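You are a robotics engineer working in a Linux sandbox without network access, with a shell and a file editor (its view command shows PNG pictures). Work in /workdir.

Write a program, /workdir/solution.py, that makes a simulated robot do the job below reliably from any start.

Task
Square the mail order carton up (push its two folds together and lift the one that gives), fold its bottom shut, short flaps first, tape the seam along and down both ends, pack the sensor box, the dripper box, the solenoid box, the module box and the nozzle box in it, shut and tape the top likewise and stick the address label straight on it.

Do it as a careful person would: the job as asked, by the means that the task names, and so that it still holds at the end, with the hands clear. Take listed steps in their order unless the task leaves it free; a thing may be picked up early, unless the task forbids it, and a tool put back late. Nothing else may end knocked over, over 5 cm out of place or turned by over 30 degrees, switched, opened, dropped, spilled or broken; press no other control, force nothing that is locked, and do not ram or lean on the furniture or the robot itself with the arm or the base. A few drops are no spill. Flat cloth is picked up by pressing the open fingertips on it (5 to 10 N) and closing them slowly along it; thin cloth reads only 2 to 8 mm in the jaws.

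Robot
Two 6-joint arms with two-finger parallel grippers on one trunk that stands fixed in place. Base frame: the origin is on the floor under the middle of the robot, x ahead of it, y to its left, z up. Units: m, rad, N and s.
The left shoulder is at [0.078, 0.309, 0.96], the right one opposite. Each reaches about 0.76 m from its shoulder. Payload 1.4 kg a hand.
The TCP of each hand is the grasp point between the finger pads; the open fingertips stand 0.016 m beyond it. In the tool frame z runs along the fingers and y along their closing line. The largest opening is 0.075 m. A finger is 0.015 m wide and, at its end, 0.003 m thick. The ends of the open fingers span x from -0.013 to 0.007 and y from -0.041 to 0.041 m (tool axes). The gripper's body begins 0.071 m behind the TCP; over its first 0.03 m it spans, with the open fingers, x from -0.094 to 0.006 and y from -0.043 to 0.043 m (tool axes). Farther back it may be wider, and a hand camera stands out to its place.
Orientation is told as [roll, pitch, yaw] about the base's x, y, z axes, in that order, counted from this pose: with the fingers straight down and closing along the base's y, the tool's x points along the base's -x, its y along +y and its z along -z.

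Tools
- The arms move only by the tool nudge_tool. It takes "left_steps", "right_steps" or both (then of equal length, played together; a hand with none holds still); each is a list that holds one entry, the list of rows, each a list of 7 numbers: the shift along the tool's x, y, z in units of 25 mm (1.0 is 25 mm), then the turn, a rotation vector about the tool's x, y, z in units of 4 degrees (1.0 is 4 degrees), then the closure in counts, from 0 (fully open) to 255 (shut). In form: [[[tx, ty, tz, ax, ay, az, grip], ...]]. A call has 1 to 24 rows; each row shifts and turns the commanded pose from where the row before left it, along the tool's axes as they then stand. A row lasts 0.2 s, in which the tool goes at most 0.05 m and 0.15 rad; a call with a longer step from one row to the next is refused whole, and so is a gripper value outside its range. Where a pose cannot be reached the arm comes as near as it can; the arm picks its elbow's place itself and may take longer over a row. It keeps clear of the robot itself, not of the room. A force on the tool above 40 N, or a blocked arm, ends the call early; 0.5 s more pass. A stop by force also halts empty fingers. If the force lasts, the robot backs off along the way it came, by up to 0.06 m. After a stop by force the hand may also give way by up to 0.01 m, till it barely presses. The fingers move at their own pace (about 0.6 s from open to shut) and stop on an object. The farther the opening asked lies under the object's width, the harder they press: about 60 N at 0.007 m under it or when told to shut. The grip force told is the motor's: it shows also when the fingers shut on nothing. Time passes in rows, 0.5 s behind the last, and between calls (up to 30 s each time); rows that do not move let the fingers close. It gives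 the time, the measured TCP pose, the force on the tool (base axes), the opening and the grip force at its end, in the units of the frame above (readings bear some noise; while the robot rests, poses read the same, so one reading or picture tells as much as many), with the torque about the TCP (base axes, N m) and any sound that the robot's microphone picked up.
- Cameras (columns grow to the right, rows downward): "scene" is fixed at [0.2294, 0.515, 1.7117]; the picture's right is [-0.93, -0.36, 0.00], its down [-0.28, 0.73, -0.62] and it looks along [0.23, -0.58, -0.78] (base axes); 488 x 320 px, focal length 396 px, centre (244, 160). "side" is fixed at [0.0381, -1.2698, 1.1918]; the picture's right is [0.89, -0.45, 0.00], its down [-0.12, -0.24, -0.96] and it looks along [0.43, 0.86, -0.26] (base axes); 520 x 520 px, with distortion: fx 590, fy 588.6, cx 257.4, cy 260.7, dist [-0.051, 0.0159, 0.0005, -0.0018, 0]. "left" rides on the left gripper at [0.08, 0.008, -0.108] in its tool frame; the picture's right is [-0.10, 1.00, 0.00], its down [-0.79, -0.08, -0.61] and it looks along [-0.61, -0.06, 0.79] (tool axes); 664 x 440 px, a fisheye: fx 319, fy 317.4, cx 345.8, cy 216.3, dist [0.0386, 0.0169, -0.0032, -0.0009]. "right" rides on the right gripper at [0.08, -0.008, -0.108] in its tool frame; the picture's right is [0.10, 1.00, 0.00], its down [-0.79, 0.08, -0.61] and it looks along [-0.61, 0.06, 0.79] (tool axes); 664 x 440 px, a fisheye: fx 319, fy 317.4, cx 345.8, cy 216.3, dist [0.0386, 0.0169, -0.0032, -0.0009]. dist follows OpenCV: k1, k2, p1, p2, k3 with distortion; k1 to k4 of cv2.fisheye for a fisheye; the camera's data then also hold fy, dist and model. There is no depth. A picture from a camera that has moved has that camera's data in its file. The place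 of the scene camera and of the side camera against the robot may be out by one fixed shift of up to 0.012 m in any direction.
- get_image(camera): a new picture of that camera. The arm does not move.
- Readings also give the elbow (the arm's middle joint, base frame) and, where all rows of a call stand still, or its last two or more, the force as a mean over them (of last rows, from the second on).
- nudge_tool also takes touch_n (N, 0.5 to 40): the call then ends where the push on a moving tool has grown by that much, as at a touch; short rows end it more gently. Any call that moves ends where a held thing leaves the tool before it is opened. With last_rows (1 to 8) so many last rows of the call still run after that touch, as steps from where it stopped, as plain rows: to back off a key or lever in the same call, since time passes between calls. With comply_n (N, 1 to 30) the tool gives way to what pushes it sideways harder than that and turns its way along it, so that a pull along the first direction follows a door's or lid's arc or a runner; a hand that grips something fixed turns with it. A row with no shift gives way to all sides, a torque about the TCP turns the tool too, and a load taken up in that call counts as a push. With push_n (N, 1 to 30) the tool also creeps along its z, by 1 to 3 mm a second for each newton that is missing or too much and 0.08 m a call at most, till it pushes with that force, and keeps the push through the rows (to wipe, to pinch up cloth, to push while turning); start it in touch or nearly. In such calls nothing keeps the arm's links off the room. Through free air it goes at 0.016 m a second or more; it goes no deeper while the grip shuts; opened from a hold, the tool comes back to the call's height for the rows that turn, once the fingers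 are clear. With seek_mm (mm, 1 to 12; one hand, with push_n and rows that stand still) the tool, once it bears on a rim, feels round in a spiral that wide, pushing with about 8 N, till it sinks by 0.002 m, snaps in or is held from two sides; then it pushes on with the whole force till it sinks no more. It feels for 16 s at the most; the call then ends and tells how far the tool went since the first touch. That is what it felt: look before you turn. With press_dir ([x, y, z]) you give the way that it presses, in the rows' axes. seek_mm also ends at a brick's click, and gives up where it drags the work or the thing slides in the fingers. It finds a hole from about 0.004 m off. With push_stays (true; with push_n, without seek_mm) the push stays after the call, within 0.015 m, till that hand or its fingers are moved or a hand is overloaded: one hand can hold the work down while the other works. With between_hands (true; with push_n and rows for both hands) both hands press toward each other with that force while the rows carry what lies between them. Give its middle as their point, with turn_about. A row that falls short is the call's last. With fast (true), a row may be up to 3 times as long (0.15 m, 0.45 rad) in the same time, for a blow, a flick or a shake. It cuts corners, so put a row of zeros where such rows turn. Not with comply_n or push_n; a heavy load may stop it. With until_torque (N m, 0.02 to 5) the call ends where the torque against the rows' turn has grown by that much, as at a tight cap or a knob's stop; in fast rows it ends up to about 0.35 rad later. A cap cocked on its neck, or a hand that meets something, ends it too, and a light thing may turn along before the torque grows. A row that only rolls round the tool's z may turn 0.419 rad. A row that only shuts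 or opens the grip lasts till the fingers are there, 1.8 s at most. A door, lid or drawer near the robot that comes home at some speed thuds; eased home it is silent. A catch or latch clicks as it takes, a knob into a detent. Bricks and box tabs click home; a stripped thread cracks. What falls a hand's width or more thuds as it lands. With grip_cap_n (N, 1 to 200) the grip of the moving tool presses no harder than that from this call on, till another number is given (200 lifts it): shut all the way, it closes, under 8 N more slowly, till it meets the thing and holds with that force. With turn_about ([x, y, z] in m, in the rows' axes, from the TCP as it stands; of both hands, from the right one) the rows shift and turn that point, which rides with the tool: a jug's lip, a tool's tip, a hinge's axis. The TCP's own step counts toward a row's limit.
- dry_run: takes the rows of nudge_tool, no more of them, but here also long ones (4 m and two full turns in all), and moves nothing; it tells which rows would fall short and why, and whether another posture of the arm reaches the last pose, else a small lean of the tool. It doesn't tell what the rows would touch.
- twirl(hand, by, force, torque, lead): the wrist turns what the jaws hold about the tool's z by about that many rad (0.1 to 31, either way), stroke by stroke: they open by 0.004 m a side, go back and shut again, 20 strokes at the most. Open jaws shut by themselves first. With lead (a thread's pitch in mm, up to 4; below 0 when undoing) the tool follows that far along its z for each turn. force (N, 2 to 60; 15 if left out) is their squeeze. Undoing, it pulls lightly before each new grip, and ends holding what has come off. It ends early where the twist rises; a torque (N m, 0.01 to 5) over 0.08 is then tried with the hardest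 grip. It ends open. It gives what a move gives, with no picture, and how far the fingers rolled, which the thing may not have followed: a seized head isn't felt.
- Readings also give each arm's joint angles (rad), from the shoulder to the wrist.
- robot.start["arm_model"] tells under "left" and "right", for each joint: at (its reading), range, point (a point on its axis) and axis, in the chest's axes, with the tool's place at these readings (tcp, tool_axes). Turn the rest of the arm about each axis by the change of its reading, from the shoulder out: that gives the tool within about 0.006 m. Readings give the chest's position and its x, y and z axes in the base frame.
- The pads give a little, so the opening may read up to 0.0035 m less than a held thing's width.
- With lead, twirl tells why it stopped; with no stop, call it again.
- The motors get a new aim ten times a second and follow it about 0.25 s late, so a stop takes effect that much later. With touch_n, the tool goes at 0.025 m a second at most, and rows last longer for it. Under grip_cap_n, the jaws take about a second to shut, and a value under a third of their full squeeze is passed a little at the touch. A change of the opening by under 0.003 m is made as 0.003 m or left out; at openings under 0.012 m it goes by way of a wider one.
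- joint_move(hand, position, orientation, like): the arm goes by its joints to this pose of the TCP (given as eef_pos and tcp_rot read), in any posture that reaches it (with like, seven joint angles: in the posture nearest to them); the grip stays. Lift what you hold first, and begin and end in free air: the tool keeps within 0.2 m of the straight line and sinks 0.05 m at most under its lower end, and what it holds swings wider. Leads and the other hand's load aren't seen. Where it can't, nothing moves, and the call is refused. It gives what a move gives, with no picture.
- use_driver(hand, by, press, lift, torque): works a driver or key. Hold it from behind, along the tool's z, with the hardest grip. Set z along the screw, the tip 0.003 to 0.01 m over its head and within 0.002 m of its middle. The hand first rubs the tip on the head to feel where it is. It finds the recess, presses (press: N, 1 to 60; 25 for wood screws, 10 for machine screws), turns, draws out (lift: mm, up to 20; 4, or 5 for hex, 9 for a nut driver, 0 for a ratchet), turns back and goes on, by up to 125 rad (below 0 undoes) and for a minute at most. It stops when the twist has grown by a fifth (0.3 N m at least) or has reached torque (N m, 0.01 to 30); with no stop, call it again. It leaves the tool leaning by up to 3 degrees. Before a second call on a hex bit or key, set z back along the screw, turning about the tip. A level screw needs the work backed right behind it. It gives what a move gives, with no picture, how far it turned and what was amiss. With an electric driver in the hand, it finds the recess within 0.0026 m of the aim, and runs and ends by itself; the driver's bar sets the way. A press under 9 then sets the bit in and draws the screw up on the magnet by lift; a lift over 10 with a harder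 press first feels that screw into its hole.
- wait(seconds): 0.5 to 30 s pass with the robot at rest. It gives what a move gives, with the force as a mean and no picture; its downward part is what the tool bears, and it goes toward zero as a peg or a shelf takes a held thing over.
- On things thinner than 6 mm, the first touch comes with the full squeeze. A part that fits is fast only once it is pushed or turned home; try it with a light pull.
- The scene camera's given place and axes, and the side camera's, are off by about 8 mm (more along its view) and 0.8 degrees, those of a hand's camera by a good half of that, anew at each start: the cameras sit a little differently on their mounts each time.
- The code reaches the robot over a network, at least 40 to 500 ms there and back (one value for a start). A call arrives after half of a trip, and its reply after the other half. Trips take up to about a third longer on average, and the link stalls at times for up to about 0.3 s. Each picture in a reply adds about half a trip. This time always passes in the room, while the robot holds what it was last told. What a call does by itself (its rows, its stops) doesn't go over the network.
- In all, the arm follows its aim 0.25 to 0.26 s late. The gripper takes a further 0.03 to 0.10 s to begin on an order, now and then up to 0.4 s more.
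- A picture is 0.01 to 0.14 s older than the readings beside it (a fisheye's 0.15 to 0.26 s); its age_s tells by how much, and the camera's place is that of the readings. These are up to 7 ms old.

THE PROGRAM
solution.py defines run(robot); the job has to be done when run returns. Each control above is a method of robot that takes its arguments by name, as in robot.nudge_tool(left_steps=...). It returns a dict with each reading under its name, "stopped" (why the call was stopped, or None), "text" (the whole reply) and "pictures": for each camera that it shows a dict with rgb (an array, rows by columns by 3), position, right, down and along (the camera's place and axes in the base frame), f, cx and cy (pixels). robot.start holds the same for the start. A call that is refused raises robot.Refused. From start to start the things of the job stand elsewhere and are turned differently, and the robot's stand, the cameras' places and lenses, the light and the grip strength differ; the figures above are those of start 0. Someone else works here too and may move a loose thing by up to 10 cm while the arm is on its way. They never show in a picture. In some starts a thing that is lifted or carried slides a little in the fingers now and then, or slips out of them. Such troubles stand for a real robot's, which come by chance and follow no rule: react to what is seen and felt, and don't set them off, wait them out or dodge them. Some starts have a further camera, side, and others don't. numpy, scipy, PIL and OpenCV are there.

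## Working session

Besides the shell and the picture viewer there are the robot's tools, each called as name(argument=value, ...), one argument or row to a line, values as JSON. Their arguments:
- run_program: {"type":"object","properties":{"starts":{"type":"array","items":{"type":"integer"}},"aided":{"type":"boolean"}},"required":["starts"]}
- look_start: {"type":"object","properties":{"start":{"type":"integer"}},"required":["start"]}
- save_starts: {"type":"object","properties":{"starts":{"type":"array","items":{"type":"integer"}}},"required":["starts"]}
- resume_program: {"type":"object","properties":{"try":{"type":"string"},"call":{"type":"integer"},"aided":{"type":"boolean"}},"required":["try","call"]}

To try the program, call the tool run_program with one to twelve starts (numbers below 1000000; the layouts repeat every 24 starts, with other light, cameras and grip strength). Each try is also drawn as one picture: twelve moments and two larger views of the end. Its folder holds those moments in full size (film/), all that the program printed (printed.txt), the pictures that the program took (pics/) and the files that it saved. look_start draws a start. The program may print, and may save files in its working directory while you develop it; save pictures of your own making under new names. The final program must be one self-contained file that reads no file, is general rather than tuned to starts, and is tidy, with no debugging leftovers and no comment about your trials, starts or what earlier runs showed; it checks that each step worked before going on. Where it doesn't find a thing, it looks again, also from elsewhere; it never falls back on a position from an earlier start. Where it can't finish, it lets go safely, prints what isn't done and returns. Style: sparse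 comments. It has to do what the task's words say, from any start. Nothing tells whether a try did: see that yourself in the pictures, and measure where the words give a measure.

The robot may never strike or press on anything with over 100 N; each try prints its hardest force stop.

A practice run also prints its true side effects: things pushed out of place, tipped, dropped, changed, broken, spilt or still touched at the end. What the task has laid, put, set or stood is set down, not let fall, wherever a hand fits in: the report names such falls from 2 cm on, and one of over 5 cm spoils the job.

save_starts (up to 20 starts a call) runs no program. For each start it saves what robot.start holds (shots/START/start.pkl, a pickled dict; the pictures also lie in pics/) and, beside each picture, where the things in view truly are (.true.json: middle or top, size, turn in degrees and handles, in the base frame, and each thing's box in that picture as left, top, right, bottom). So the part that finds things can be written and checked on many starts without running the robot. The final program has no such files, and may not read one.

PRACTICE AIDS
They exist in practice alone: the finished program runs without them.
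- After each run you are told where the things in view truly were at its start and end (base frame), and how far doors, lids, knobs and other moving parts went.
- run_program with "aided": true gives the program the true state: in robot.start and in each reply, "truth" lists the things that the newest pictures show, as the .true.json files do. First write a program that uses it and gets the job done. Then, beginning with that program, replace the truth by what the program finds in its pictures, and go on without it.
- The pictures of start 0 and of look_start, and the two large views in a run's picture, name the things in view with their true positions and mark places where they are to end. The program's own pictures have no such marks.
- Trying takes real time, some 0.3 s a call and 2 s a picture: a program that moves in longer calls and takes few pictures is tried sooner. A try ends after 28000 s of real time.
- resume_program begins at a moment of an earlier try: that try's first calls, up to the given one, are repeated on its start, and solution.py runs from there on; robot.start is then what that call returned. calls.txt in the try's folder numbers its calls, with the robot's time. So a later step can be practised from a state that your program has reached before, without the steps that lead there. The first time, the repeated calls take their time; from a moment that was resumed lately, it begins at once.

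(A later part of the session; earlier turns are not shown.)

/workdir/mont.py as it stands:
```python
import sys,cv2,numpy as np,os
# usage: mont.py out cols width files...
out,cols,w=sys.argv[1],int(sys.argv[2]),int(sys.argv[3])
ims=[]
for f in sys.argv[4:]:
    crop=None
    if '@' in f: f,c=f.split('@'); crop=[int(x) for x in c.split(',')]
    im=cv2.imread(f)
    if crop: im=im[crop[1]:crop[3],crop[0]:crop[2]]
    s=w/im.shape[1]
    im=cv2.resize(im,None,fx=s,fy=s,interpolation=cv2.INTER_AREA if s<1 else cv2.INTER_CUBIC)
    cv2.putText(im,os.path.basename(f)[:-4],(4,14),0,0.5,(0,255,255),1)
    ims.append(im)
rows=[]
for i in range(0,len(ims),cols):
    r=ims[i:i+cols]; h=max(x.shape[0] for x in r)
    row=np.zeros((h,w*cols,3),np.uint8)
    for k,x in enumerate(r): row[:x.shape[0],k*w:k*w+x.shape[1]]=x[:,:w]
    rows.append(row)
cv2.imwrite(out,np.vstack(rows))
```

```bash
cd /workdir && sed -n 420,831p src/job.py; cat exp21.py; ls exp*.py
```

```text
        R.load = R.held = None
        self.settle(R)
        self.gun = gun
        self.jaws({R: 0.07})
        self.follow({R: way[0]}, 0.08)

    def stage_gun(self):
        R = self.right
        x, y, yaw, tilt = grid(np.arange(0.38, 0.6, 0.02), np.arange(-0.8, -0.6, 0.02), np.arange(0, 101, 10) * D2R,
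                               np.arange(0, 46, 15) * D2R)
        spots = pose(np.c_[x, y, 0 * x + GUN_HIGH], rz(yaw))
        grasp = gun_grasp(tilt, 1)
        ways = np.concatenate([self.gun_ways(self.gun, grasp), self.gun_ways(spots, grasp), self.gun_ways(spots, gun_grasp(0.1, -1))], 1)
        balls = GUN_BALLS[:, :3] @ np.swapaxes(spots[:, :3, :3], 1, 2) + spots[:, None, :3, 3]
        room = (box_distance(balls, self.everything(("gun", "table"))) - GUN_BALLS[:, 3]).min(-1)
        cost = 20.0 * (room < 0.08) + 20.0 * (balls[..., 0].min(-1) < self.edge + 0.03) + 8 * np.maximum(balls[..., 1].max(-1) + 0.65, 0)
        k = self.choose(R, ways, self.everything(("gun", "table")), partner=False, cost=cost, what="turning the tape gun")
        print('stage', x[k], y[k], yaw[k] / D2R, tilt[k] / D2R, R.solve(ways[k])[1])  #dev
        self.home, self.home_grasp = self.gun, grasp[k]
        self.take_gun(grasp[k])
        self.put_gun(spots[k])

    def seam_frame(self):
        """Frame on the middle of the shut flaps: x along the seam toward the left, z up."""
        M = self.carton.middle
        yaw = wrap(math.atan2(M[1, 1], M[0, 1]) - 2.1, math.pi) + 2.1
        return pose([*M[:2, 3], M[2, 3] + HIGH_LONG + CARD / 2], rz(yaw))

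    def rolling(self, S, along, up, tilt):
        """The tool's pose with the gun's roller at this place in the seam's frame."""
        c, s = math.cos(tilt * D2R), math.sin(tilt * D2R)
        A = np.array([[s, -c, 0], [0, 0, 1], [-c, -s, 0]])
        return S @ pose(np.array([along, 0, up]) - A @ ROLLER, A) @ self.grasp

    def press_top(self, options, gap, partner, cost):
        """Sets the left hand down on the shut flaps, at the best of these poses that leaves the right arm room."""
        L, c = self.left, self.carton
        ways = pose(np.outer([0.075, 0.03, 0], EZ)) @ options[:, None]
        shut = c.folded(c.upper, (0, 2), math.pi / 2)
        score = self.rate(L, ways, self.fixed(), shut.boxes(), gap, False, cost=cost)
        best = np.argsort(cost - score)[:300]
        q = L.solve(options[best])[0]
        room = np.min([self.clearance(L, q, (), (), gap, p) for p in partner], 0)
        k = np.argmax(np.minimum(score[best], room / 0.025) - cost[best])
        print('hold', score[best[k]].round(2), room[k].round(3), q[k])  #dev
        if min(score[best[k]], room[k] / 0.015) < -0.2:
            raise Failed("the left hand can't hold the flaps")
        way = ways[best[k]]
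        self.reach(L, way[0], gap)
        self.refine(L, within=0.003)
        L.push = -8 * EZ
        self.follow({L: way[1]}, 0.06, hold=0)
        L.push = -20 * EZ
        self.follow({L: way[2]}, 0.04, hold=2)
        self.carton = shut

    def brace(self, partner):
        """Holds the shut carton down by the left half of its top, clear of these postures of the right arm."""
        S = self.seam_frame()
        heading, lean, spin, along, side = grid(np.arange(-75, 31, 15) * D2R, np.arange(25, 71, 15) * D2R, np.arange(-90, 91, 45) * D2R,
                                                (-0.06, -0.03, 0, 0.03, 0.06), (-0.06, -0.045))
        options = tip_pose(apply(S, np.c_[along, side, 0 * side]), aimed(self.left.heading(S[:3, 3]) + heading, lean, spin))
        self.press_top(options, 0, partner, 0.3 * lean + 5 * np.abs(along + 0.02))

    def lift_off(self, arm, height=0.06):
        arm.push = None
        self.follow({arm: pose(height * EZ) @ arm.goal}, 0.08)

    def roller(self, S):
        return apply(inv(S) @ self.right.T @ inv(self.grasp), ROLLER)

    def roll(self, S, along, up, tilt, push=(0, 0), speed=0.04):
        """Rolls the gun to a place in the seam's frame, pressing by push; tells where the roller has got to."""
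        R = self.right
        R.push = S[:3, :3] @ [push[0], 0, push[1]]
        self.follow({R: pose(self.drift * S[:3, 1]) @ self.rolling(S, along, up, tilt)}, speed)
        at = self.roller(S)
        self.drift = np.clip(self.drift - 0.5 * at[1], -0.012, 0.012)
        if getattr(self, 'verbose', 0): print('  roll', np.round([along * 1e3, up * 1e3, tilt]), push, '->', (at * 1e3).round(), felt(R) @ S[:3, :3] // 0.5 / 2)  #dev
        return at[0], at[2]

    def start_tape(self, S):
        L, R, r, end = self.left, self.right, ROLLER_R, LONG / 2 + CARD
        partner = R.solve(np.array([self.rolling(S, a, r, -10) for a in (-end, -0.08, -0.035)]))[0]
        along, lean, twist, flip = grid((0.02, 0.035, 0.05), np.arange(-30, 61, 10) * D2R, np.arange(-20, 21, 10) * D2R, (1, -1))
        A = rz(twist) @ frame(ry(lean) @ -EZ, y=flip[:, None] * EY)
        self.press_top(S @ tip_pose(np.outer(along, EX), A), 0.075, partner, np.abs(twist) + 0.5 * np.abs(lean - 0.3) + 5 * along)
        R.point, self.drift = apply(inv(self.grasp), ROLLER), 0.0
        self.reach(R, self.rolling(S, -end - r - 0.03, -0.04, -10))
        self.refine(R, within=0.003)
        self.roll(S, -end - r, -0.04, -10)
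        self.roll(S, -end - r, -0.04, -10, (7, 0))
        wall = self.roll(S, -end - r, -0.012, -10, (7, 1))[0]
        for up in np.arange(-0.002, 0.03, 0.005):
            if self.roll(S, wall, up, -10, (5, 1))[0] > wall + r:
                break
        else:
            raise Failed("the tape gun doesn't get over the edge")
        for along in np.linspace(wall + r + 0.022, -0.04, 3):
            at = self.roll(S, along, r, -10, (1, -8))
            if at[1] < 0:
                raise Failed("the tape gun has slipped off the top")

    def end_tape(self, S):
        L, R, r, end = self.left, self.right, ROLLER_R, LONG / 2 + CARD
        self.lift_off(L)
        self.park(L)
        for along, tilt in ((0, -20), (0.045, -33), (0.085, -45)):
            top = self.roll(S, along, r, tilt, (1, -8))[1]
        partner = R.solve(np.array([self.rolling(S, *p) for p in ((0.09, r, -45), (end + r, -0.05, -48), (end + r, -0.04, -15))]))[0]
        self.brace(partner)
        for along in np.arange(end - 0.01, end + 0.04, 0.007):
            if self.roll(S, along, r, -48, (1, -6))[1] < top - r:
                break
        else:
            raise Failed("the tape gun doesn't get over the far edge")
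        self.roll(S, end + r, top - r - 0.016, -48, (0, -1))
        for down in (0.018, 0.03, 0.045):
            self.roll(S, end + r, top - r - down, -48, (-7, -1))
        for tilt in (-40, -32, -24, -16, -8):
            self.roll(S, end + max(r, 0.025 * math.sin((tilt + 64) * D2R)), -0.048, tilt, (-5, 0))
            if "snap" in self.link.last["text"]:
                break
        for along, up in ((0.03, -0.045), (0.04, 0), (0.02, 0.05)):
            self.roll(S, end + r + along, up, tilt)
        R.push, R.point = None, TIP * EZ
        self.lift_off(L)

    def tape(self):
        spot = self.gun
        self.park(self.left)
        self.take_gun(gun_grasp(0.1, -1))
        self.see_carton('gun')
        S = self.seam_frame()
        self.start_tape(S)
        self.end_tape(S)
        self.park(self.left)
        self.put_gun(spot)
        self.carton.flaps[self.carton.upper] = math.pi / 2
        self.see_carton('taped')

    def box_grasps(self, name):
        """Tool poses in a box's frame that take it from above, and what each costs."""
        half = self.things[name][1]
        turns = np.arange(4) if half[0] < 0.033 else np.array([0, 2])
        tilt, turn, along = grid(np.arange(-55, 56, 5) * D2R, turns, (-0.022, -0.011, 0, 0.011, 0.022))
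        spot = np.c_[along, 0 * along, 0 * along + max(0.023 - half[2], half[2] - 0.014)]
        G = pose(np.zeros(3), rz(turn * math.pi / 2)) @ pose(spot, aimed(0, tilt))
        keep = np.abs(along) < half[turn.astype(int) % 2] - 0.007
        return G[keep], (0.2 * np.abs(tilt) + 15 * np.abs(along) + 0.5 * (turn % 2))[keep]

    def box_balls(self, name, grasp):
        half = self.things[name][1]
        size = 0.7 * half[2]
        centres = grid((-1, 0, 1), (-1, 1), (-1, 1)).T * (half - 0.8 * size)
        return np.c_[apply(inv(grasp), centres), np.full(len(centres), size)]

    def rate_grasps(self, arm, name, T, carton=None):
        """Scores tool poses at which the open hand comes down on a box."""
        table, *rest = self.fixed((name,))
        ways = pose([[0, 0, 0], [0, 0, 0.04]]) @ T.reshape(-1, 1, 4, 4)
        score = self.rate(arm, ways, rest + (carton or self.carton).boxes(), [table], 0.075, False, keep=2500)
        return score.reshape(T.shape[:-2])

    def take_box(self, arm, name, P, grasp):
        T = P @ grasp
        self.clear_of(arm, T[None])
        self.reach(arm, pose(0.045 * EZ) @ T, 0.075)
        self.refine(arm, within=0.003)
        self.follow({arm: T}, 0.06)
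        self.jaws({arm: 0}, grip_cap_n=14)
        arm.held = self.box_balls(name, grasp)
        self.follow({arm: pose(0.045 * EZ) @ T}, 0.08)
        print('took', name, arm.gap, arm.force)  #dev

    def slot_grasps(self, name, carton):
        """The grasps with which the left hand can set a box into its slot, and what each costs."""
        G, cost = self.box_grasps(name)
        slot = self.slot(name, carton)
        gap = 2 * self.things[name][1][1] + 0.006
        ends = [box for k, box in enumerate(carton.boxes()) if k % 2]
        score = self.rate(self.left, (slot @ G)[:, None], ends, (), gap, False) - 9 * (np.abs(G[:, 1, 1]) < 0.5)
        keep = score > min(0.5, score.max() - 0.15)
        return G[keep], cost[keep] - score[keep]

    def slot(self, name, carton):
        M = carton.middle
        yaw = wrap(math.atan2(M[1, 1], M[0, 1]) + 0.7, math.pi) - 0.7
        return pose([*M[:2, 3], FLOOR + self.things[name][1][2]], rz(yaw)) @ pose(SLOTS[name])

    def free_spots(self, name):
        """Places on the table for a box, and what each is worth: most where it is out of the way and ready to be packed."""
        L, half = self.left, self.things[name][1]
        x, y, twist = grid(np.arange(self.edge + 0.045, 0.68, 0.025), np.arange(-0.1, self.rim - 0.04, 0.025), (-0.5, 0, 0.5))
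        spots = pose(np.c_[x, y, 0 * x + TABLE + half[2]], rz(np.arctan2(y - L.base[1], x - L.base[0]) + twist))
        rim = grid((-1, 0, 1), (-1, 0, 1), (0,)).T * half @ np.swapaxes(spots[:, :3, :3], 1, 2) + spots[:, None, :3, 3]
        room = box_distance(rim, self.everything((name, "table"))).min(-1)
        aside = box_distance(rim, self.work_zone()).min(-1) > 0.02
        keep = (room > 0.022) & (norm(spots[:, :3, 3] - self.things[name][0][:3, 3]) > 0.02)
        if not keep.any():
            raise Failed("there is no free spot for the %s box" % name)
        spots, packing = spots[keep], standing(PACKING)
        G, cost = self.slot_grasps(name, packing)
        ready = self.rate_grasps(L, name, spots[:, None] @ G[np.argsort(cost)[:4]], packing).max(1)
        worth = np.maximum(ready, -1) + (2 * aside + 8 * np.minimum(room, 0.045) + 0.5 * y)[keep]
        worth -= 8 * np.maximum(norm(spots[:, :2, 3] - L.base[:2]) - 0.55, 0)
        return np.vstack([spots, spots @ pose(np.zeros(3), rz(math.pi))]), np.tile(worth, 2)

    def restage(self, name):
        """Moves a box to a better spot; a hand that can't stand square to it takes it askew."""
        P, half = self.things[name]
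        spots, worth = self.free_spots(name)
        G, cost = self.box_grasps(name)
        twist, side = grid((0, -0.35, 0.35), (0, -0.2, 0.2, -0.38, 0.38))
        askew = P @ pose(np.outer(0.02 * np.abs(side), EZ), rz(twist) @ rx(side))
        cost = cost + np.outer(2.5 * np.abs(twist) + 4 * np.abs(side), 1 + 9 * (np.abs(G[:, 1, 1]) < 0.5))
        plans = []
        for arm in self.arms:
            picks = self.rate_grasps(arm, name, askew[:, None] @ G)
            totals = 2 * picks - cost
            some = np.argsort(-totals.max(0))[:20]
            skew = totals.argmax(0)[some]
            best = np.argsort(30 * np.maximum(norm(spots[:, :2, 3] - arm.base[:2]) - 0.62, 0) - worth)[:120]
            score = np.minimum(self.rate_grasps(arm, name, spots[best, None] @ G[some]), picks[skew, some])
            total = score + totals[skew, some] + worth[best, None] - 9 * (score < 0)
            i, j = np.unravel_index(total.argmax(), total.shape)
            plans.append((total[i, j], score[i, j], arm, askew[skew[j]], G[some[j]]))
        _, score, arm, taken, grasp = max(plans, key=lambda plan: plan[0])
        print('restage', name, arm.hand, score.round(2), (logr((inv(P) @ taken)[:3, :3]) / D2R).round()[::2])  #dev
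        if score < -0.3:
            raise Failed("no hand can take the %s box" % name)
        self.take_box(arm, name, taken, grasp)
        if arm.gap > 2 * half[int(abs(grasp[1, 1]) > 0.5)] + 0.002:
            grasp = inv(P) @ taken @ grasp
        score = self.rate_grasps(arm, name, spots @ grasp)
        spot = spots[np.argmax(score + worth - 9 * (score < 0))]
        print('   to', spot[:2, 3])  #dev
        self.reach(arm, pose(0.04 * EZ) @ spot @ grasp, without=(name,))
        self.refine(arm, within=0.004)
        self.follow({arm: pose(-0.002 * EZ) @ spot @ grasp}, 0.05)
        self.jaws({arm: 0.075})
        arm.held, self.things[name] = None, (spot, half)
        self.follow({arm: pose(0.05 * EZ) @ arm.goal}, 0.1)
        self.see_boxes(('scene',))

    def packing_grasp(self, name, carton):
        """The best grasp that takes a box from where it lies to its slot, and its score."""
        G, cost = self.slot_grasps(name, carton)
        score = self.rate_grasps(self.left, name, self.things[name][0] @ np.stack([G, pose(np.zeros(3), rz(math.pi)) @ G]), carton)
        turned, k = np.unravel_index(np.argmax(2 * score - cost), score.shape)
        return self.things[name][0] @ pose(np.zeros(3), rz(turned * math.pi)), G[k], score[turned, k]

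    def in_the_way(self, name):
        P, half = self.things[name]
        near = box_distance(apply(P, grid((-1, 0, 1), (-1, 0, 1), (0,)).T * half), self.work_zone()).min() < 0.005
        return near or self.packing_grasp(name, standing(PACKING))[2] < 0.1

    def work_zone(self):
        half = np.array([LONG / 2 + 0.015, WIDE / 2 + 0.015, 0.1])
        zone = [(pose([x, y, TABLE], rz(yaw)), half) for x, y, yaw in (SHORT_FLAPS, TAPING, TIPPING, PACKING)]
        return zone + [(self.carton.T, np.array([HIGH_LONG + FLAP, LONG / 2 + 0.025, 0.1]))] * bool(self.carton.shear < 0.5)

    def clear_work_zone(self):
        """Moves the boxes that are in the way, or that couldn't be taken later, to spots beside the work."""
        for _ in range(3):
            for name in sorted(SLOTS, key=lambda name: -self.things[name][0][1, 3]):
                if self.in_the_way(name):
                    try:
                        self.restage(name)
                    except Failed as e:
                        print('   ', e)  #dev

    def slot_way(self, name, grasp):
        """Tool poses from above the open carton down to a box's slot, with the hand's camera inside the near flap."""
        L, slot = self.left, self.slot(name, self.carton)
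        T, F = slot @ grasp, slot @ pose(-np.array(SLOTS[name]))
        F[2, 3] = 0
        along, row, high = apply(inv(F), T[:3, 3])
        heights = np.linspace(0.985, max(high + 0.025, 0.81), 9)
        rows = row * np.clip((0.95 - heights) / 0.09, 0, 1)
        s, lean = grid(np.arange(-0.03, 0.081, 0.005), np.arange(15, 61, 5) * D2R)
        options = F @ np.array([pose(np.c_[s, 0 * s + y, 0 * s + z], aimed(0, lean)) for y, z in zip(rows, heights)])
        options[-1] = pose([0, 0, heights[-1] - high] + 0.25 * (0.055 - along) * F[:3, 0]) @ T
        ends = [(F @ pose([end * (LONG / 2 + 0.1), 0, TABLE]), np.array([0.1, 0.1, up])) for end, up in ((-1, 0.25), (1, 0.19))]
        held, L.held = L.held, self.box_balls(name, grasp)
        try:
            way = self.thread(L, options, [ends] * 9, [()] * 9, 2 * self.things[name][1][1], what="reaching into the carton")
        finally:
            L.held = held
        return np.concatenate([way, [T]])

    def pack_box(self, name):
        L = self.left
        for _ in range(3):
            P, grasp, score = self.packing_grasp(name, self.carton)
            print('pack', name, score.round(2))  #dev
            if score > -0.1:
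                break
            self.restage(name)
        else:
            raise Failed("the left hand can't take the " + name)
        way = self.slot_way(name, grasp)
        self.take_box(L, name, P, grasp)
        self.clear_of(L, way)
        self.reach(L, way[0], without=(name,))
        self.follow({L: way[1:-1]}, 0.08)
        self.refine(L, within=0.002)
        self.follow({L: pose(-0.002 * EZ) @ way[-1]}, 0.04)
        errs(self)  #dev
        self.jaws({L: L.gap + 0.009})
        L.held = None
        del self.things[name]
        self.follow({L: way[-2::-1]}, 0.1)

    def label_spot(self):
        """Where the label's middle goes: on the right half of the top, its long side along the seam."""
        return self.foot_frame() @ pose([0, -0.04, 2 * HIGH_LONG + 1.5 * CARD])

    def label_way(self, spot, grasp):
        """Tool poses that touch the label's far edge down, lay it flat from there and draw away."""
        steps = ((0.076, 0.1, 25), (0.076, 0.07, 25), (0.077, 0.056, 25), (0.089, 0.038, 25), (0.096, 0.02, 25), (0.098, 0.009, 27),
                 (0.098, 0.014, 27), (0.135, 0.022, 27), (0.14, 0.08, 27))
        return np.stack([spot @ tip_pose([LABEL[0] - back, 0, up], ry(pitch * D2R) @ grasp) for back, up, pitch in steps], -3)

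    def take_label(self):
        L, P = self.left, self.label
        heading, pitch, flip = grid(np.arange(-30, 31, 10) * D2R, np.arange(5, 31, 5) * D2R, (1, -1))
        grasp = frame(rz(heading)[..., 0], y=flip[:, None] * EZ)
        T = P @ tip_pose([0.016 - LABEL[0], 0, 0], ry(pitch) @ grasp)
        pick = np.stack([pose(-0.04 * P[:3, 0]) @ T, T, pose(0.04 * EZ) @ T, pose(0.1 * EZ) @ T], 1)
        feeder = (P @ pose([0.026, 0, -0.0375]), np.array([0.059, 0.06, 0.0375]))
        score = np.minimum(self.rate(L, pick, self.everything(("feeder",)), [feeder], 0.03, False),
                           self.rate(L, self.label_way(self.label_spot(), grasp), self.fixed(), self.carton.boxes(), 0.0, False))
        k = np.argmax(score - np.abs(heading) - pitch)
        print('label', score[k], heading[k] / D2R, pitch[k] / D2R, flip[k])  #dev
        self.clear_of(L, pick[k])
        self.reach(L, pick[k, 0], 0.03)
        self.refine(L, within=0.002)
        self.follow({L: pick[k, 1]}, 0.05)
        self.refine(L, within=0.002)
        self.jaws({L: 0}, grip_cap_n=20)
        self.follow({L: pick[k, 2:]}, 0.05)
        self.grasp = grasp[k]
        sheet = np.c_[grid((0.025, 0.055, 0.085), (-0.022, 0.022)).T, np.zeros(6)] @ ry(0.23).T
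        L.held = np.c_[sheet @ grasp[k] + TIP * EZ, np.full(6, 0.02)]

    def stick_label(self):
        L, R, spot = self.left, self.right, self.label_spot()
        way = self.label_way(spot, self.grasp)
        press = [(0.03, 0, 0.07), (0.03, 0, 0.015), (0.03, 0, 0), (0, 0, 0)]
        rub = [(x, y, 0) for y, s in ((0, 1), (0.028, -1), (-0.028, 1)) for x in (-0.058 * s, 0, 0.058 * s)]
        apart_from = [L.solve(way[5])[0]] * len(press) + [False] * len(rub)
        tips = apply(spot, press + rub)
        poses = self.tip_way(R, tips, np.tile(-EZ, (len(tips), 1)), [self.carton] * len(tips), range(12), apart_from, "pressing the label")
        self.reach(L, way[0])
        self.follow({L: way[1]}, 0.06)
        self.refine(L)
        L.held = None
        self.follow({L: way[2:6]}, 0.03)
        self.reach(R, poses[0], 0)
        self.follow({R: poses[1]}, 0.06)
        self.refine(R, within=0.003)
        R.push = -5 * EZ
        self.follow({R: poses[2:4]}, 0.04)
        self.follow({L: way[6]}, 0.04, grips={L: 0.014})
        self.follow({L: way[7:]}, 0.04)
        self.brace(R.solve(poses[3:])[0])
        self.follow({R: poses[4:]}, 0.05)
        self.lift_off(R)
        self.lift_off(L)

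    def slide_carton(self, target):
        """Pinches an upright flap and slides the carton to a place (x, y, yaw)."""
        c, end = self.carton, self.carton.upper
        S, goal = self.foot_frame(), pose([*target[:2], TABLE], rz(target[2]))
        if np.all(np.array(apart(S, goal)) < [0.012, 0.06]):
            return
        moves = np.array([between(S, goal, t) for t in np.linspace(0, 1, 4)]) @ inv(S)
        walls = [i for i in range(4) if abs(c.flaps[end, i]) < 20 * D2R]
        wall, along, lean, flip = grid(walls, (-0.04, 0, 0.04), np.arange(-60, 61, 10) * D2R, (1, -1))
        out = (2 * end - 1) * EX
        grasps = c.plates()[0][4 + 4 * end + wall.astype(int)] @ pose(
            (FLAP / 2 - 0.02) * out + np.outer(along, EY), frame(rz(lean) @ -out, y=flip[:, None] * EZ))
        ways = moves @ grasps[:, None]
        ways = np.concatenate([pose(0.05 * EZ) @ ways[:, :1], ways, pose(0.05 * EZ) @ ways[:, -1:]], 1)
        best = None
        for arm in self.arms:
            fits = self.rate(arm, ways[:, :2], c.boxes(), gap=0.05, partner=False) > 0.4
            score = self.rate(arm, ways, self.fixed(), gap=0.05, partner=False) - 20.0 * ~fits - 5 * np.abs(along) - 0.2 * np.abs(lean)
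            if best is None or score.max() > best[0]:
                best = score.max(), arm, ways[score.argmax()]
        score, arm, way = best
        print('slide', arm.hand, score)  #dev
        if score < -0.5:
            raise Failed("no hand can take the carton to its place")
        self.clear_of(arm, way)
        self.reach(arm, way[0], 0.05)
        self.refine(arm, within=0.004)
        self.follow({arm: way[1]}, 0.08)
        self.jaws({arm: 0}, grip_cap_n=60)
        self.follow({arm: way[2:-1]}, 0.08)
        self.refine(arm, within=0.004)
        self.jaws({arm: 0.05})
        self.follow({arm: way[-1]}, 0.1)
        c.moved(moves[-1])
        self.see_carton('slid')

    def clear_of(self, arm, way):
        """Parks the other hand if it is in this one's way."""
        if self.clearance(arm, arm.solve(way)[0], ()).min() < 0.05:
            self.park(self.other(arm))

def run(robot):
    b=load(robot,56,'top'); L,R=b.arms; b.label=pose([0.705,0.045,0.815]); b.verbose=1
    b.tape(); save(b,'taped')
    b.take_gun(gun_grasp(0.52,1)); b.put_gun(pose([0.564, -0.616, 0.769], rz(10 * D2R))); b.park(R)
    b.take_label(); save(b,'label'); print(b.label_spot()[:3,3])
    b.stick_label(); b.park(R); b.park(L)
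    pics(b,'m9',('side','scene')); print(b.link.truth['address label']); b.see_carton(); save(b,'stuck')
exp1.py
exp10.py
exp11.py
exp12.py
exp13.py
exp14.py
exp15.py
exp16.py
exp17.py
exp18.py
exp19.py
exp2.py
exp20.py
exp21.py
exp3.py
exp4.py
exp5.py
exp6.py
exp7.py
exp8.py
exp9.py
```

```bash
cd /workdir && ls shots/0/pics && python3 mont.py tmp/m1.png 4 488 $(for i in 0 1 2 3 4 5 6 7 8 9 10 11; do echo shots/$i/pics/000_scene.png; done) && python3 mont.py tmp/m2.png 3 664 $(for i in 0 1 2 ; do echo shots/$i/pics/000_left.png shots/$i/pics/000_right.png; done); cat tmp/fit3.py | head -120
```

```text
000_left.json
000_left.png
000_left.true.json
000_right.json
000_right.png
000_right.true.json
000_scene.json
000_scene.png
000_scene.true.json
000_side.json
000_side.png
000_side.true.json
src=open('tmp/fit2.py').read().split('sig=np')[0]
exec(src)
def model(h,q,g,sg,x,cam=True):
    dq=x[:6]+x[12:18]*g+x[18:24]*sg
    T=fk(h,q+dq)
    b=pose([0.06,0.3*SIDE[h],0.92]); T=b@dT(x[24:30])@inv(b)@T@pose(x[30:33])
    return T@mount(h)@dT(x[6:12]) if cam else T
x0=np.zeros(33); x0[18:24]=[-0.005,-0.001,-0.0006,-0.0013,-0.0015,-0.0015]; x0[15:17]=0.01
sig=np.r_[[0.05]*6,[0.003]*3,[0.005]*3,[0.003]*6,[0.002]*6,[0.02]*3,[0.02]*3,[1e-5]*3]
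for s,cy in ((0,-0.195),(3,-0.245)):
  st,L=pickle.load(open(f'runs/004_start{s}/log.pkl','rb'))
  poses,halves=carton_plates(pose([0.53,cy,TABLE+CARD/2]),2.2*D2R,[0]*4,[0]*4)
  out=pickle.load(open(f'tmp/fit{s}.pkl','rb'))
  for h in SIDE:
    D=[];prev=None
    for i,e in enumerate(L):
        q=joints_of(h,e['w'][h+'_joint angles']); sg=np.clip((e['q'][h]-q)/np.array([0.004]+[0.015]*5),-1,1)
        D.append([View(e['pic'][h]),q,grav(h,q),sg,None])
    for i,hh,q,r in out:
        if hh==h and r[3]<0.4 and np.abs(r[0][:3]).max()<0.03: D[i][4]=r[4]
    x=x0
    for L_ in (8,4,3,0):
        f=lambda x: np.concatenate([((v.project(m[0][::3],model(h,q,g,sg,x))-m[1][::3])*m[2][::3]).sum(1) for v,q,g,sg,m in D if m is not None]+[(x-x0)/sig])
        r=least_squares(f,x,loss='soft_l1',max_nfev=15); x=r.x; e=np.median(np.abs(r.fun[:-33]))*1.48
        if L_:
          for d in D:
            v=d[0]; v.T=model(h,d[1],d[2],d[3],x)
            idx,pts,uv,n=outline(v,poses,halves,0.005); dd,good=find_edges(v,uv,n,L_)
            d[4]=(place(poses,idx,pts)[good],(uv+n*dd[:,None])[good],n[good]) if good.sum()>20 else None
    print(s,h,'rms',round(e,2),*[(x[6*k:6*k+6]*1e3).round(1) for k in range(5)])
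    E=np.array([model(h,q,g,sg,x,False)[:3,3]-fk(h,q)[:3,3] for v,q,g,sg,m in D]); print('  tcp err mean',E.mean(0)*1e3,'std',E.std(0)*1e3)
    q=joints_of(h,st['arm_model'][h]['at']); print('  at start', (model(h,q,grav(h,q),q*0,x,False)-fk(h,q))[:3,3]*1e3)
    for p in ([0.45,-0.1,0.77],[0.35,0.3*SIDE[h],0.8]):
        q=ik(h,pose(p,rpy(0,-0.2,0)))[0]; print('  at',p, (model(h,q,grav(h,q),q*0,x,False)-fk(h,q))[:3,3]*1e3)
    pickle.dump(x,open(f'tmp/cal{s}{h}.pkl','wb'))
```

View /workdir/tmp/m1.png

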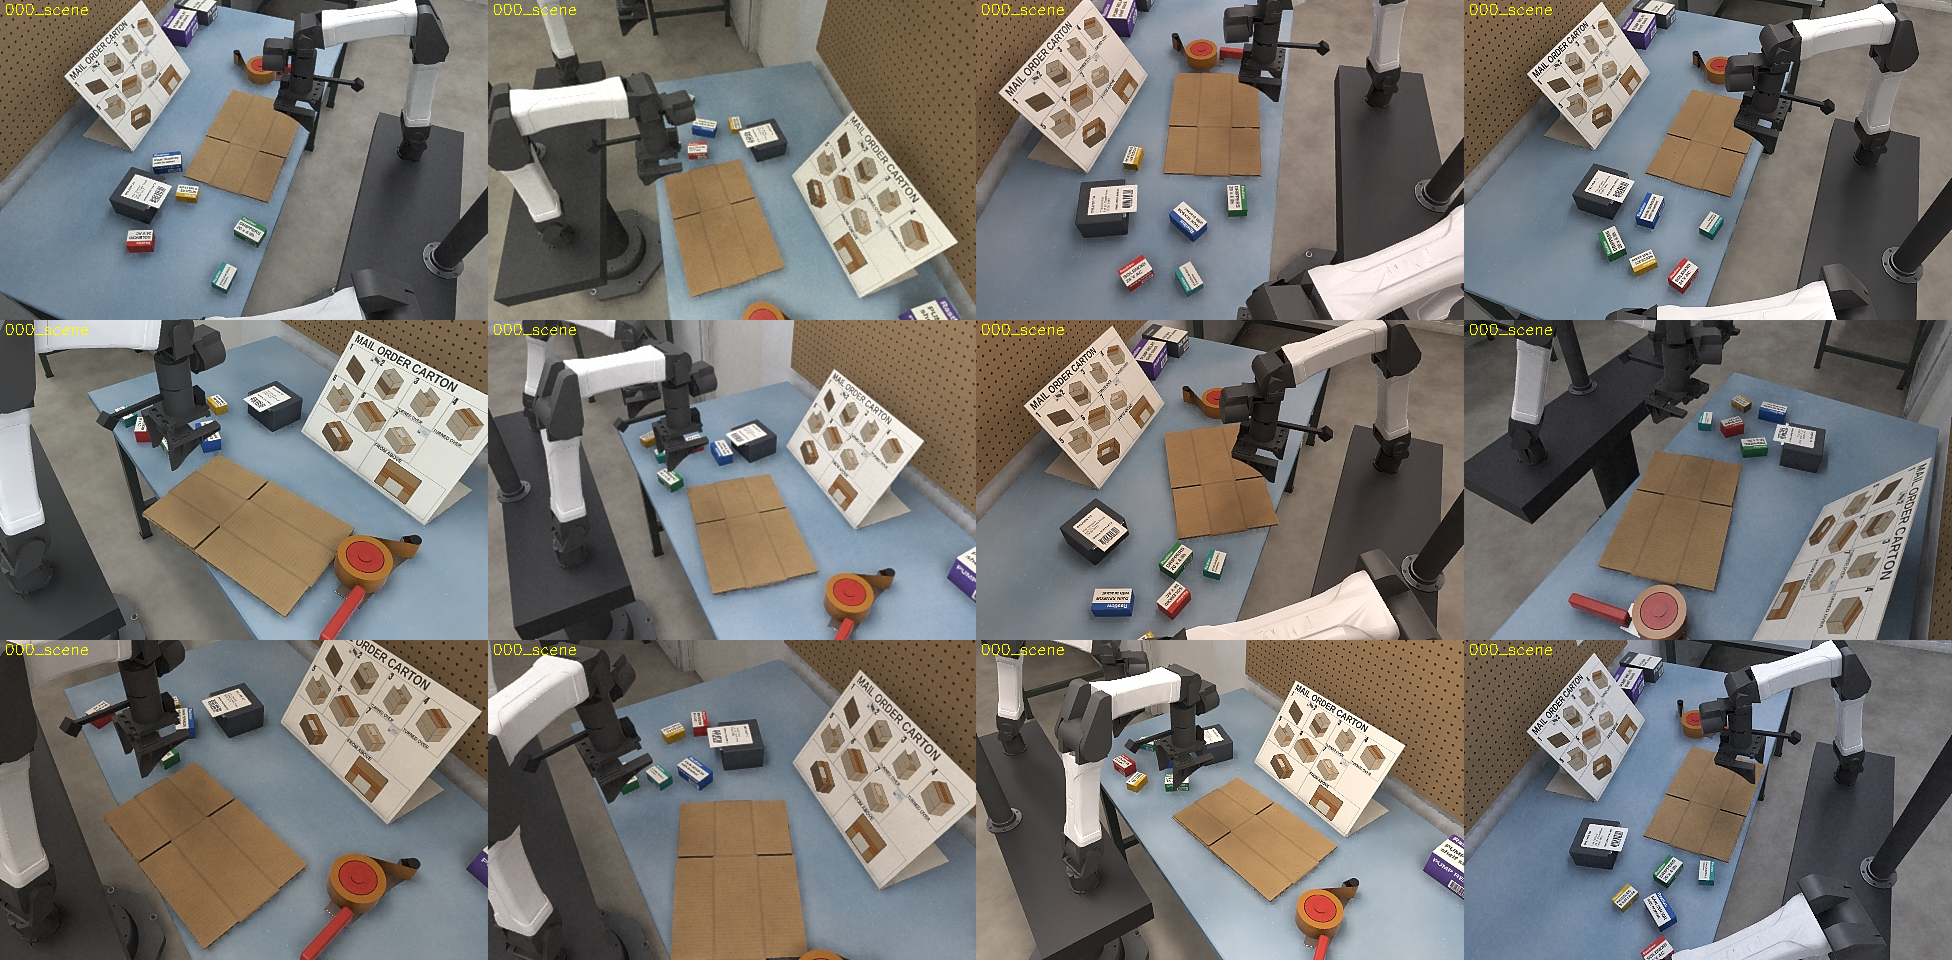

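View /workdir/tmp/m2.png

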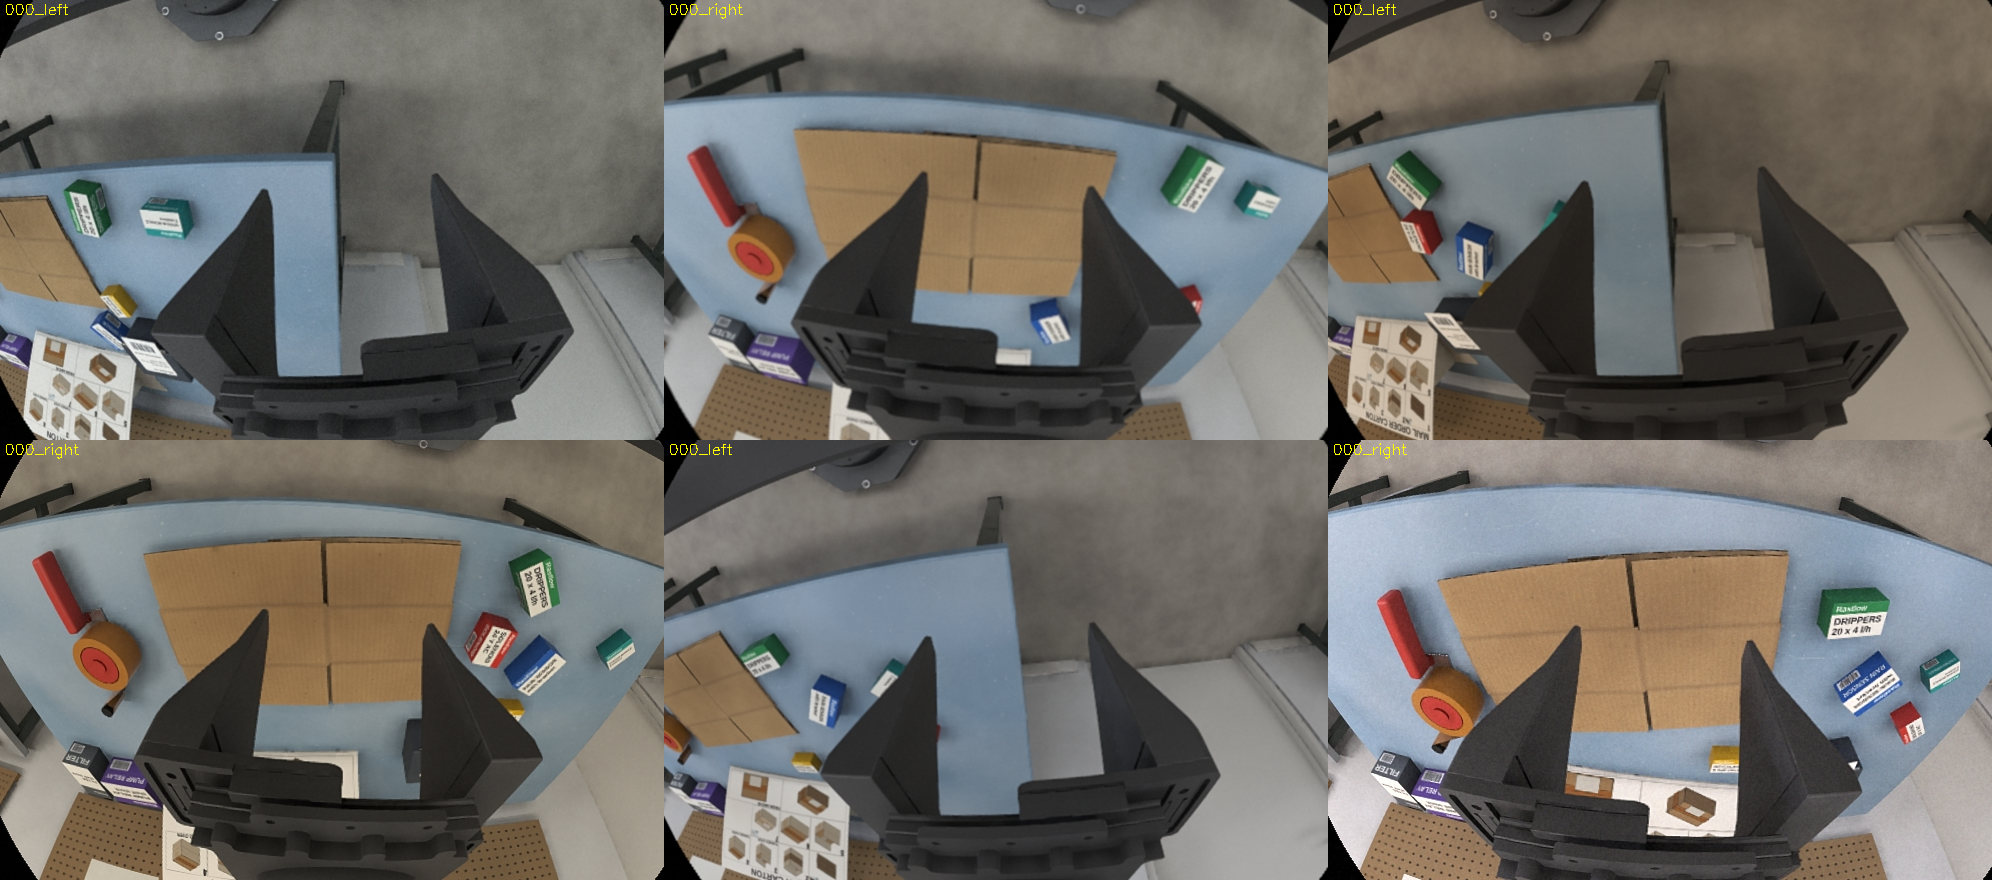

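```bash
cd /workdir && ls runs/053_start0/*_scene.png | xargs -n1 basename | tr '\n' ' '; ls runs/056_start0/*_scene.png | xargs -n1 basename | tr '\n' ' '; sed -n 1,40p tmp/fit1.py; cat shots/0/pics/000_scene.true.json | head -c 1500; python3 mont.py tmp/m1.png 4 480 $(for t in square stands broken1 short broken2 long taped lies; do echo runs/053_start0/${t}_scene.png@150,40,350,220; done)
```

```text
bent0_scene.png bent1_scene.png bent2_scene.png bent3_scene.png broken0_scene.png broken1_scene.png broken2_scene.png broken3_scene.png gun_scene.png held_scene.png herded_scene.png lies_scene.png long_scene.png pkmodule_scene.png pknozzle_scene.png pushed_scene.png short_scene.png slid_scene.png square_scene.png stands_scene.png taped_scene.png tip16_scene.png tip20_scene.png tip46_scene.png tip70_scene.png bent0_scene.png bent1_scene.png bent2_scene.png bent3_scene.png broken0_scene.png broken1_scene.png broken2_scene.png broken3_scene.png gun_scene.png held_scene.png latched_scene.png long_scene.png short_scene.png slid_scene.png taped_scene.png import pickle,sys,time
for f in ('base','kin','cam','carton'): exec(open(f'src/{f}.py').read())
np.set_printoptions(precision=3,suppress=True,linewidth=200)
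def find_edges(v,uv,n,L):
    t=np.arange(-L-4,L+4.01,0.5)
    tan=np.stack([n[:,1],-n[:,0]],1)
    img=v.rgb.astype(np.float32)
    prof=np.mean([v.sample(img,uv[:,None]+n[:,None]*t[None,:,None]+tan[:,None]*k) for k in (-1.5,0,1.5)],0)
    s=(prof[...,0]-prof[...,2])/(prof.sum(-1)+30)
    lum=prof.mean(-1)
    ins=s[:,:-16]*0.5+s[:,2:-14]*0.5; out=s[:,16:]*0.5+s[:,14:-2]*0.5
    lin=prof[...,0]-prof[...,2]
    g=lin[:,6:-10]-lin[:,10:-6]
    ok=(ins>0.07)&(out<-0.03)&(lum[:,16:]>60)
    g2=np.where(ok,g,0)
    k=g2.argmax(1); r=np.arange(len(k)); good=(g2[r,k]>10)&(k>0)&(k<g.shape[1]-1)
    k=np.clip(k,1,g.shape[1]-2); a,b,c=g[r,k-1],g[r,k],g[r,k+1]
    good&=(b>=a)&(b>=c)
    return t[8:-8][k]+0.5*np.clip(0.5*(a-c)/np.minimum(a-2*b+c,-1e-6),-1,1),good
def dT(x): return pose(x[:3],rotv(x[3:]))
def fit_cam(v,poses,halves):
    T0=v.T.copy(); x=np.zeros(6)
    for L in (50,30,15,8,4,3,3):
        v.T=T0@dT(x)
        idx,pts,uv,n=outline(v,poses,halves,0.005)
        d,good=find_edges(v,uv,n,L)
        P=place(poses,idx,pts)[good]; tgt=(uv+n*d[:,None])[good]; n=n[good]
        if good.sum()<20: return None
        f=lambda x: np.r_[((v.project(P,T0@dT(x))-tgt)*n).sum(1)/max(L/6,0.5),x[:3]/0.02,x[3:]/0.08]
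        s=least_squares(f,x,loss='soft_l1'); x=s.x
    v.T=T0@dT(x)
    cov=np.linalg.inv(s.jac.T@s.jac)
    return x,np.sqrt(np.diag(cov)),good.sum(),np.std(s.fun[:-6])*0.5,(P,tgt,n)
if __name__=='__main__':
  for s,cy in ((0,-0.195),(3,-0.245)):
    st,L=pickle.load(open(f'runs/004_start{s}/log.pkl','rb'))
    poses,halves=carton_plates(pose([0.53,cy,TABLE+CARD/2]),2.2*D2R,[0]*4,[0]*4)
    out=[];ims=[]
    for i,e in enumerate(L):
        for h in SIDE:
{"time_s": 0.0, "things": [{"name": "mail order carton", "centre": [0.53, -0.195, 0.742], "size": [0.24, 0.101, 0.004], "yaw": -90.0, "tilt": 0, "foot_top_z": [0.74, 0.743]}, {"name": "sensor box", "centre": [0.725, -0.097, 0.76], "size": [0.085, 0.05, 0.04], "yaw": -152.0, "tilt": 0, "foot_top_z": [0.74, 0.78], "box": [153, 151, 183, 174]}, {"name": "mail order carton inside", "top": [0.485, -0.195, 0.828], "size": [0.228, 0.158], "yaw": -90.0}, {"name": "dripper box", "centre": [0.408, 0.034, 0.757], "size": [0.075, 0.048, 0.035], "yaw": 169.0, "tilt": 0, "foot_top_z": [0.74, 0.775], "box": [234, 216, 267, 248]}, {"name": "solenoid box", "centre": [0.668, 0.163, 0.76], "size": [0.065, 0.045, 0.04], "yaw": 23.0, "tilt": 0, "foot_top_z": [0.74, 0.78], "box": [126, 230, 156, 253]}, {"name": "module box", "centre": [0.424, 0.176, 0.756], "size": [0.06, 0.042, 0.032], "yaw": -95.0, "tilt": 0, "foot_top_z": [0.74, 0.772], "box": [211, 262, 237, 294]}, {"name": "nozzle box", "centre": [0.62, -0.018, 0.755], "size": [0.06, 0.04, 0.03], "yaw": 13.0, "tilt": 0, "foot_top_z": [0.74, 0.77], "box": [175, 185, 200, 204]}, {"name": "address label", "centre": [0.705, 0.045, 0.815], "size": [0.076, 0.114, 0.0], "yaw": -90.0, "tilt": 0, "foot_top_z": [0.814, 0.816], "box": [121, 175, 172, 208]}, {"name": "mail order carton front bottom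 flap", "centre": [0.436, -0.195, 0.742], "handles": [[0.401, -0.156, 0.742]], "moves": "turns", "axis": [0.0, 1.0, 0.0], "pivot": [0.479, -0.195, 0.742], "now
```

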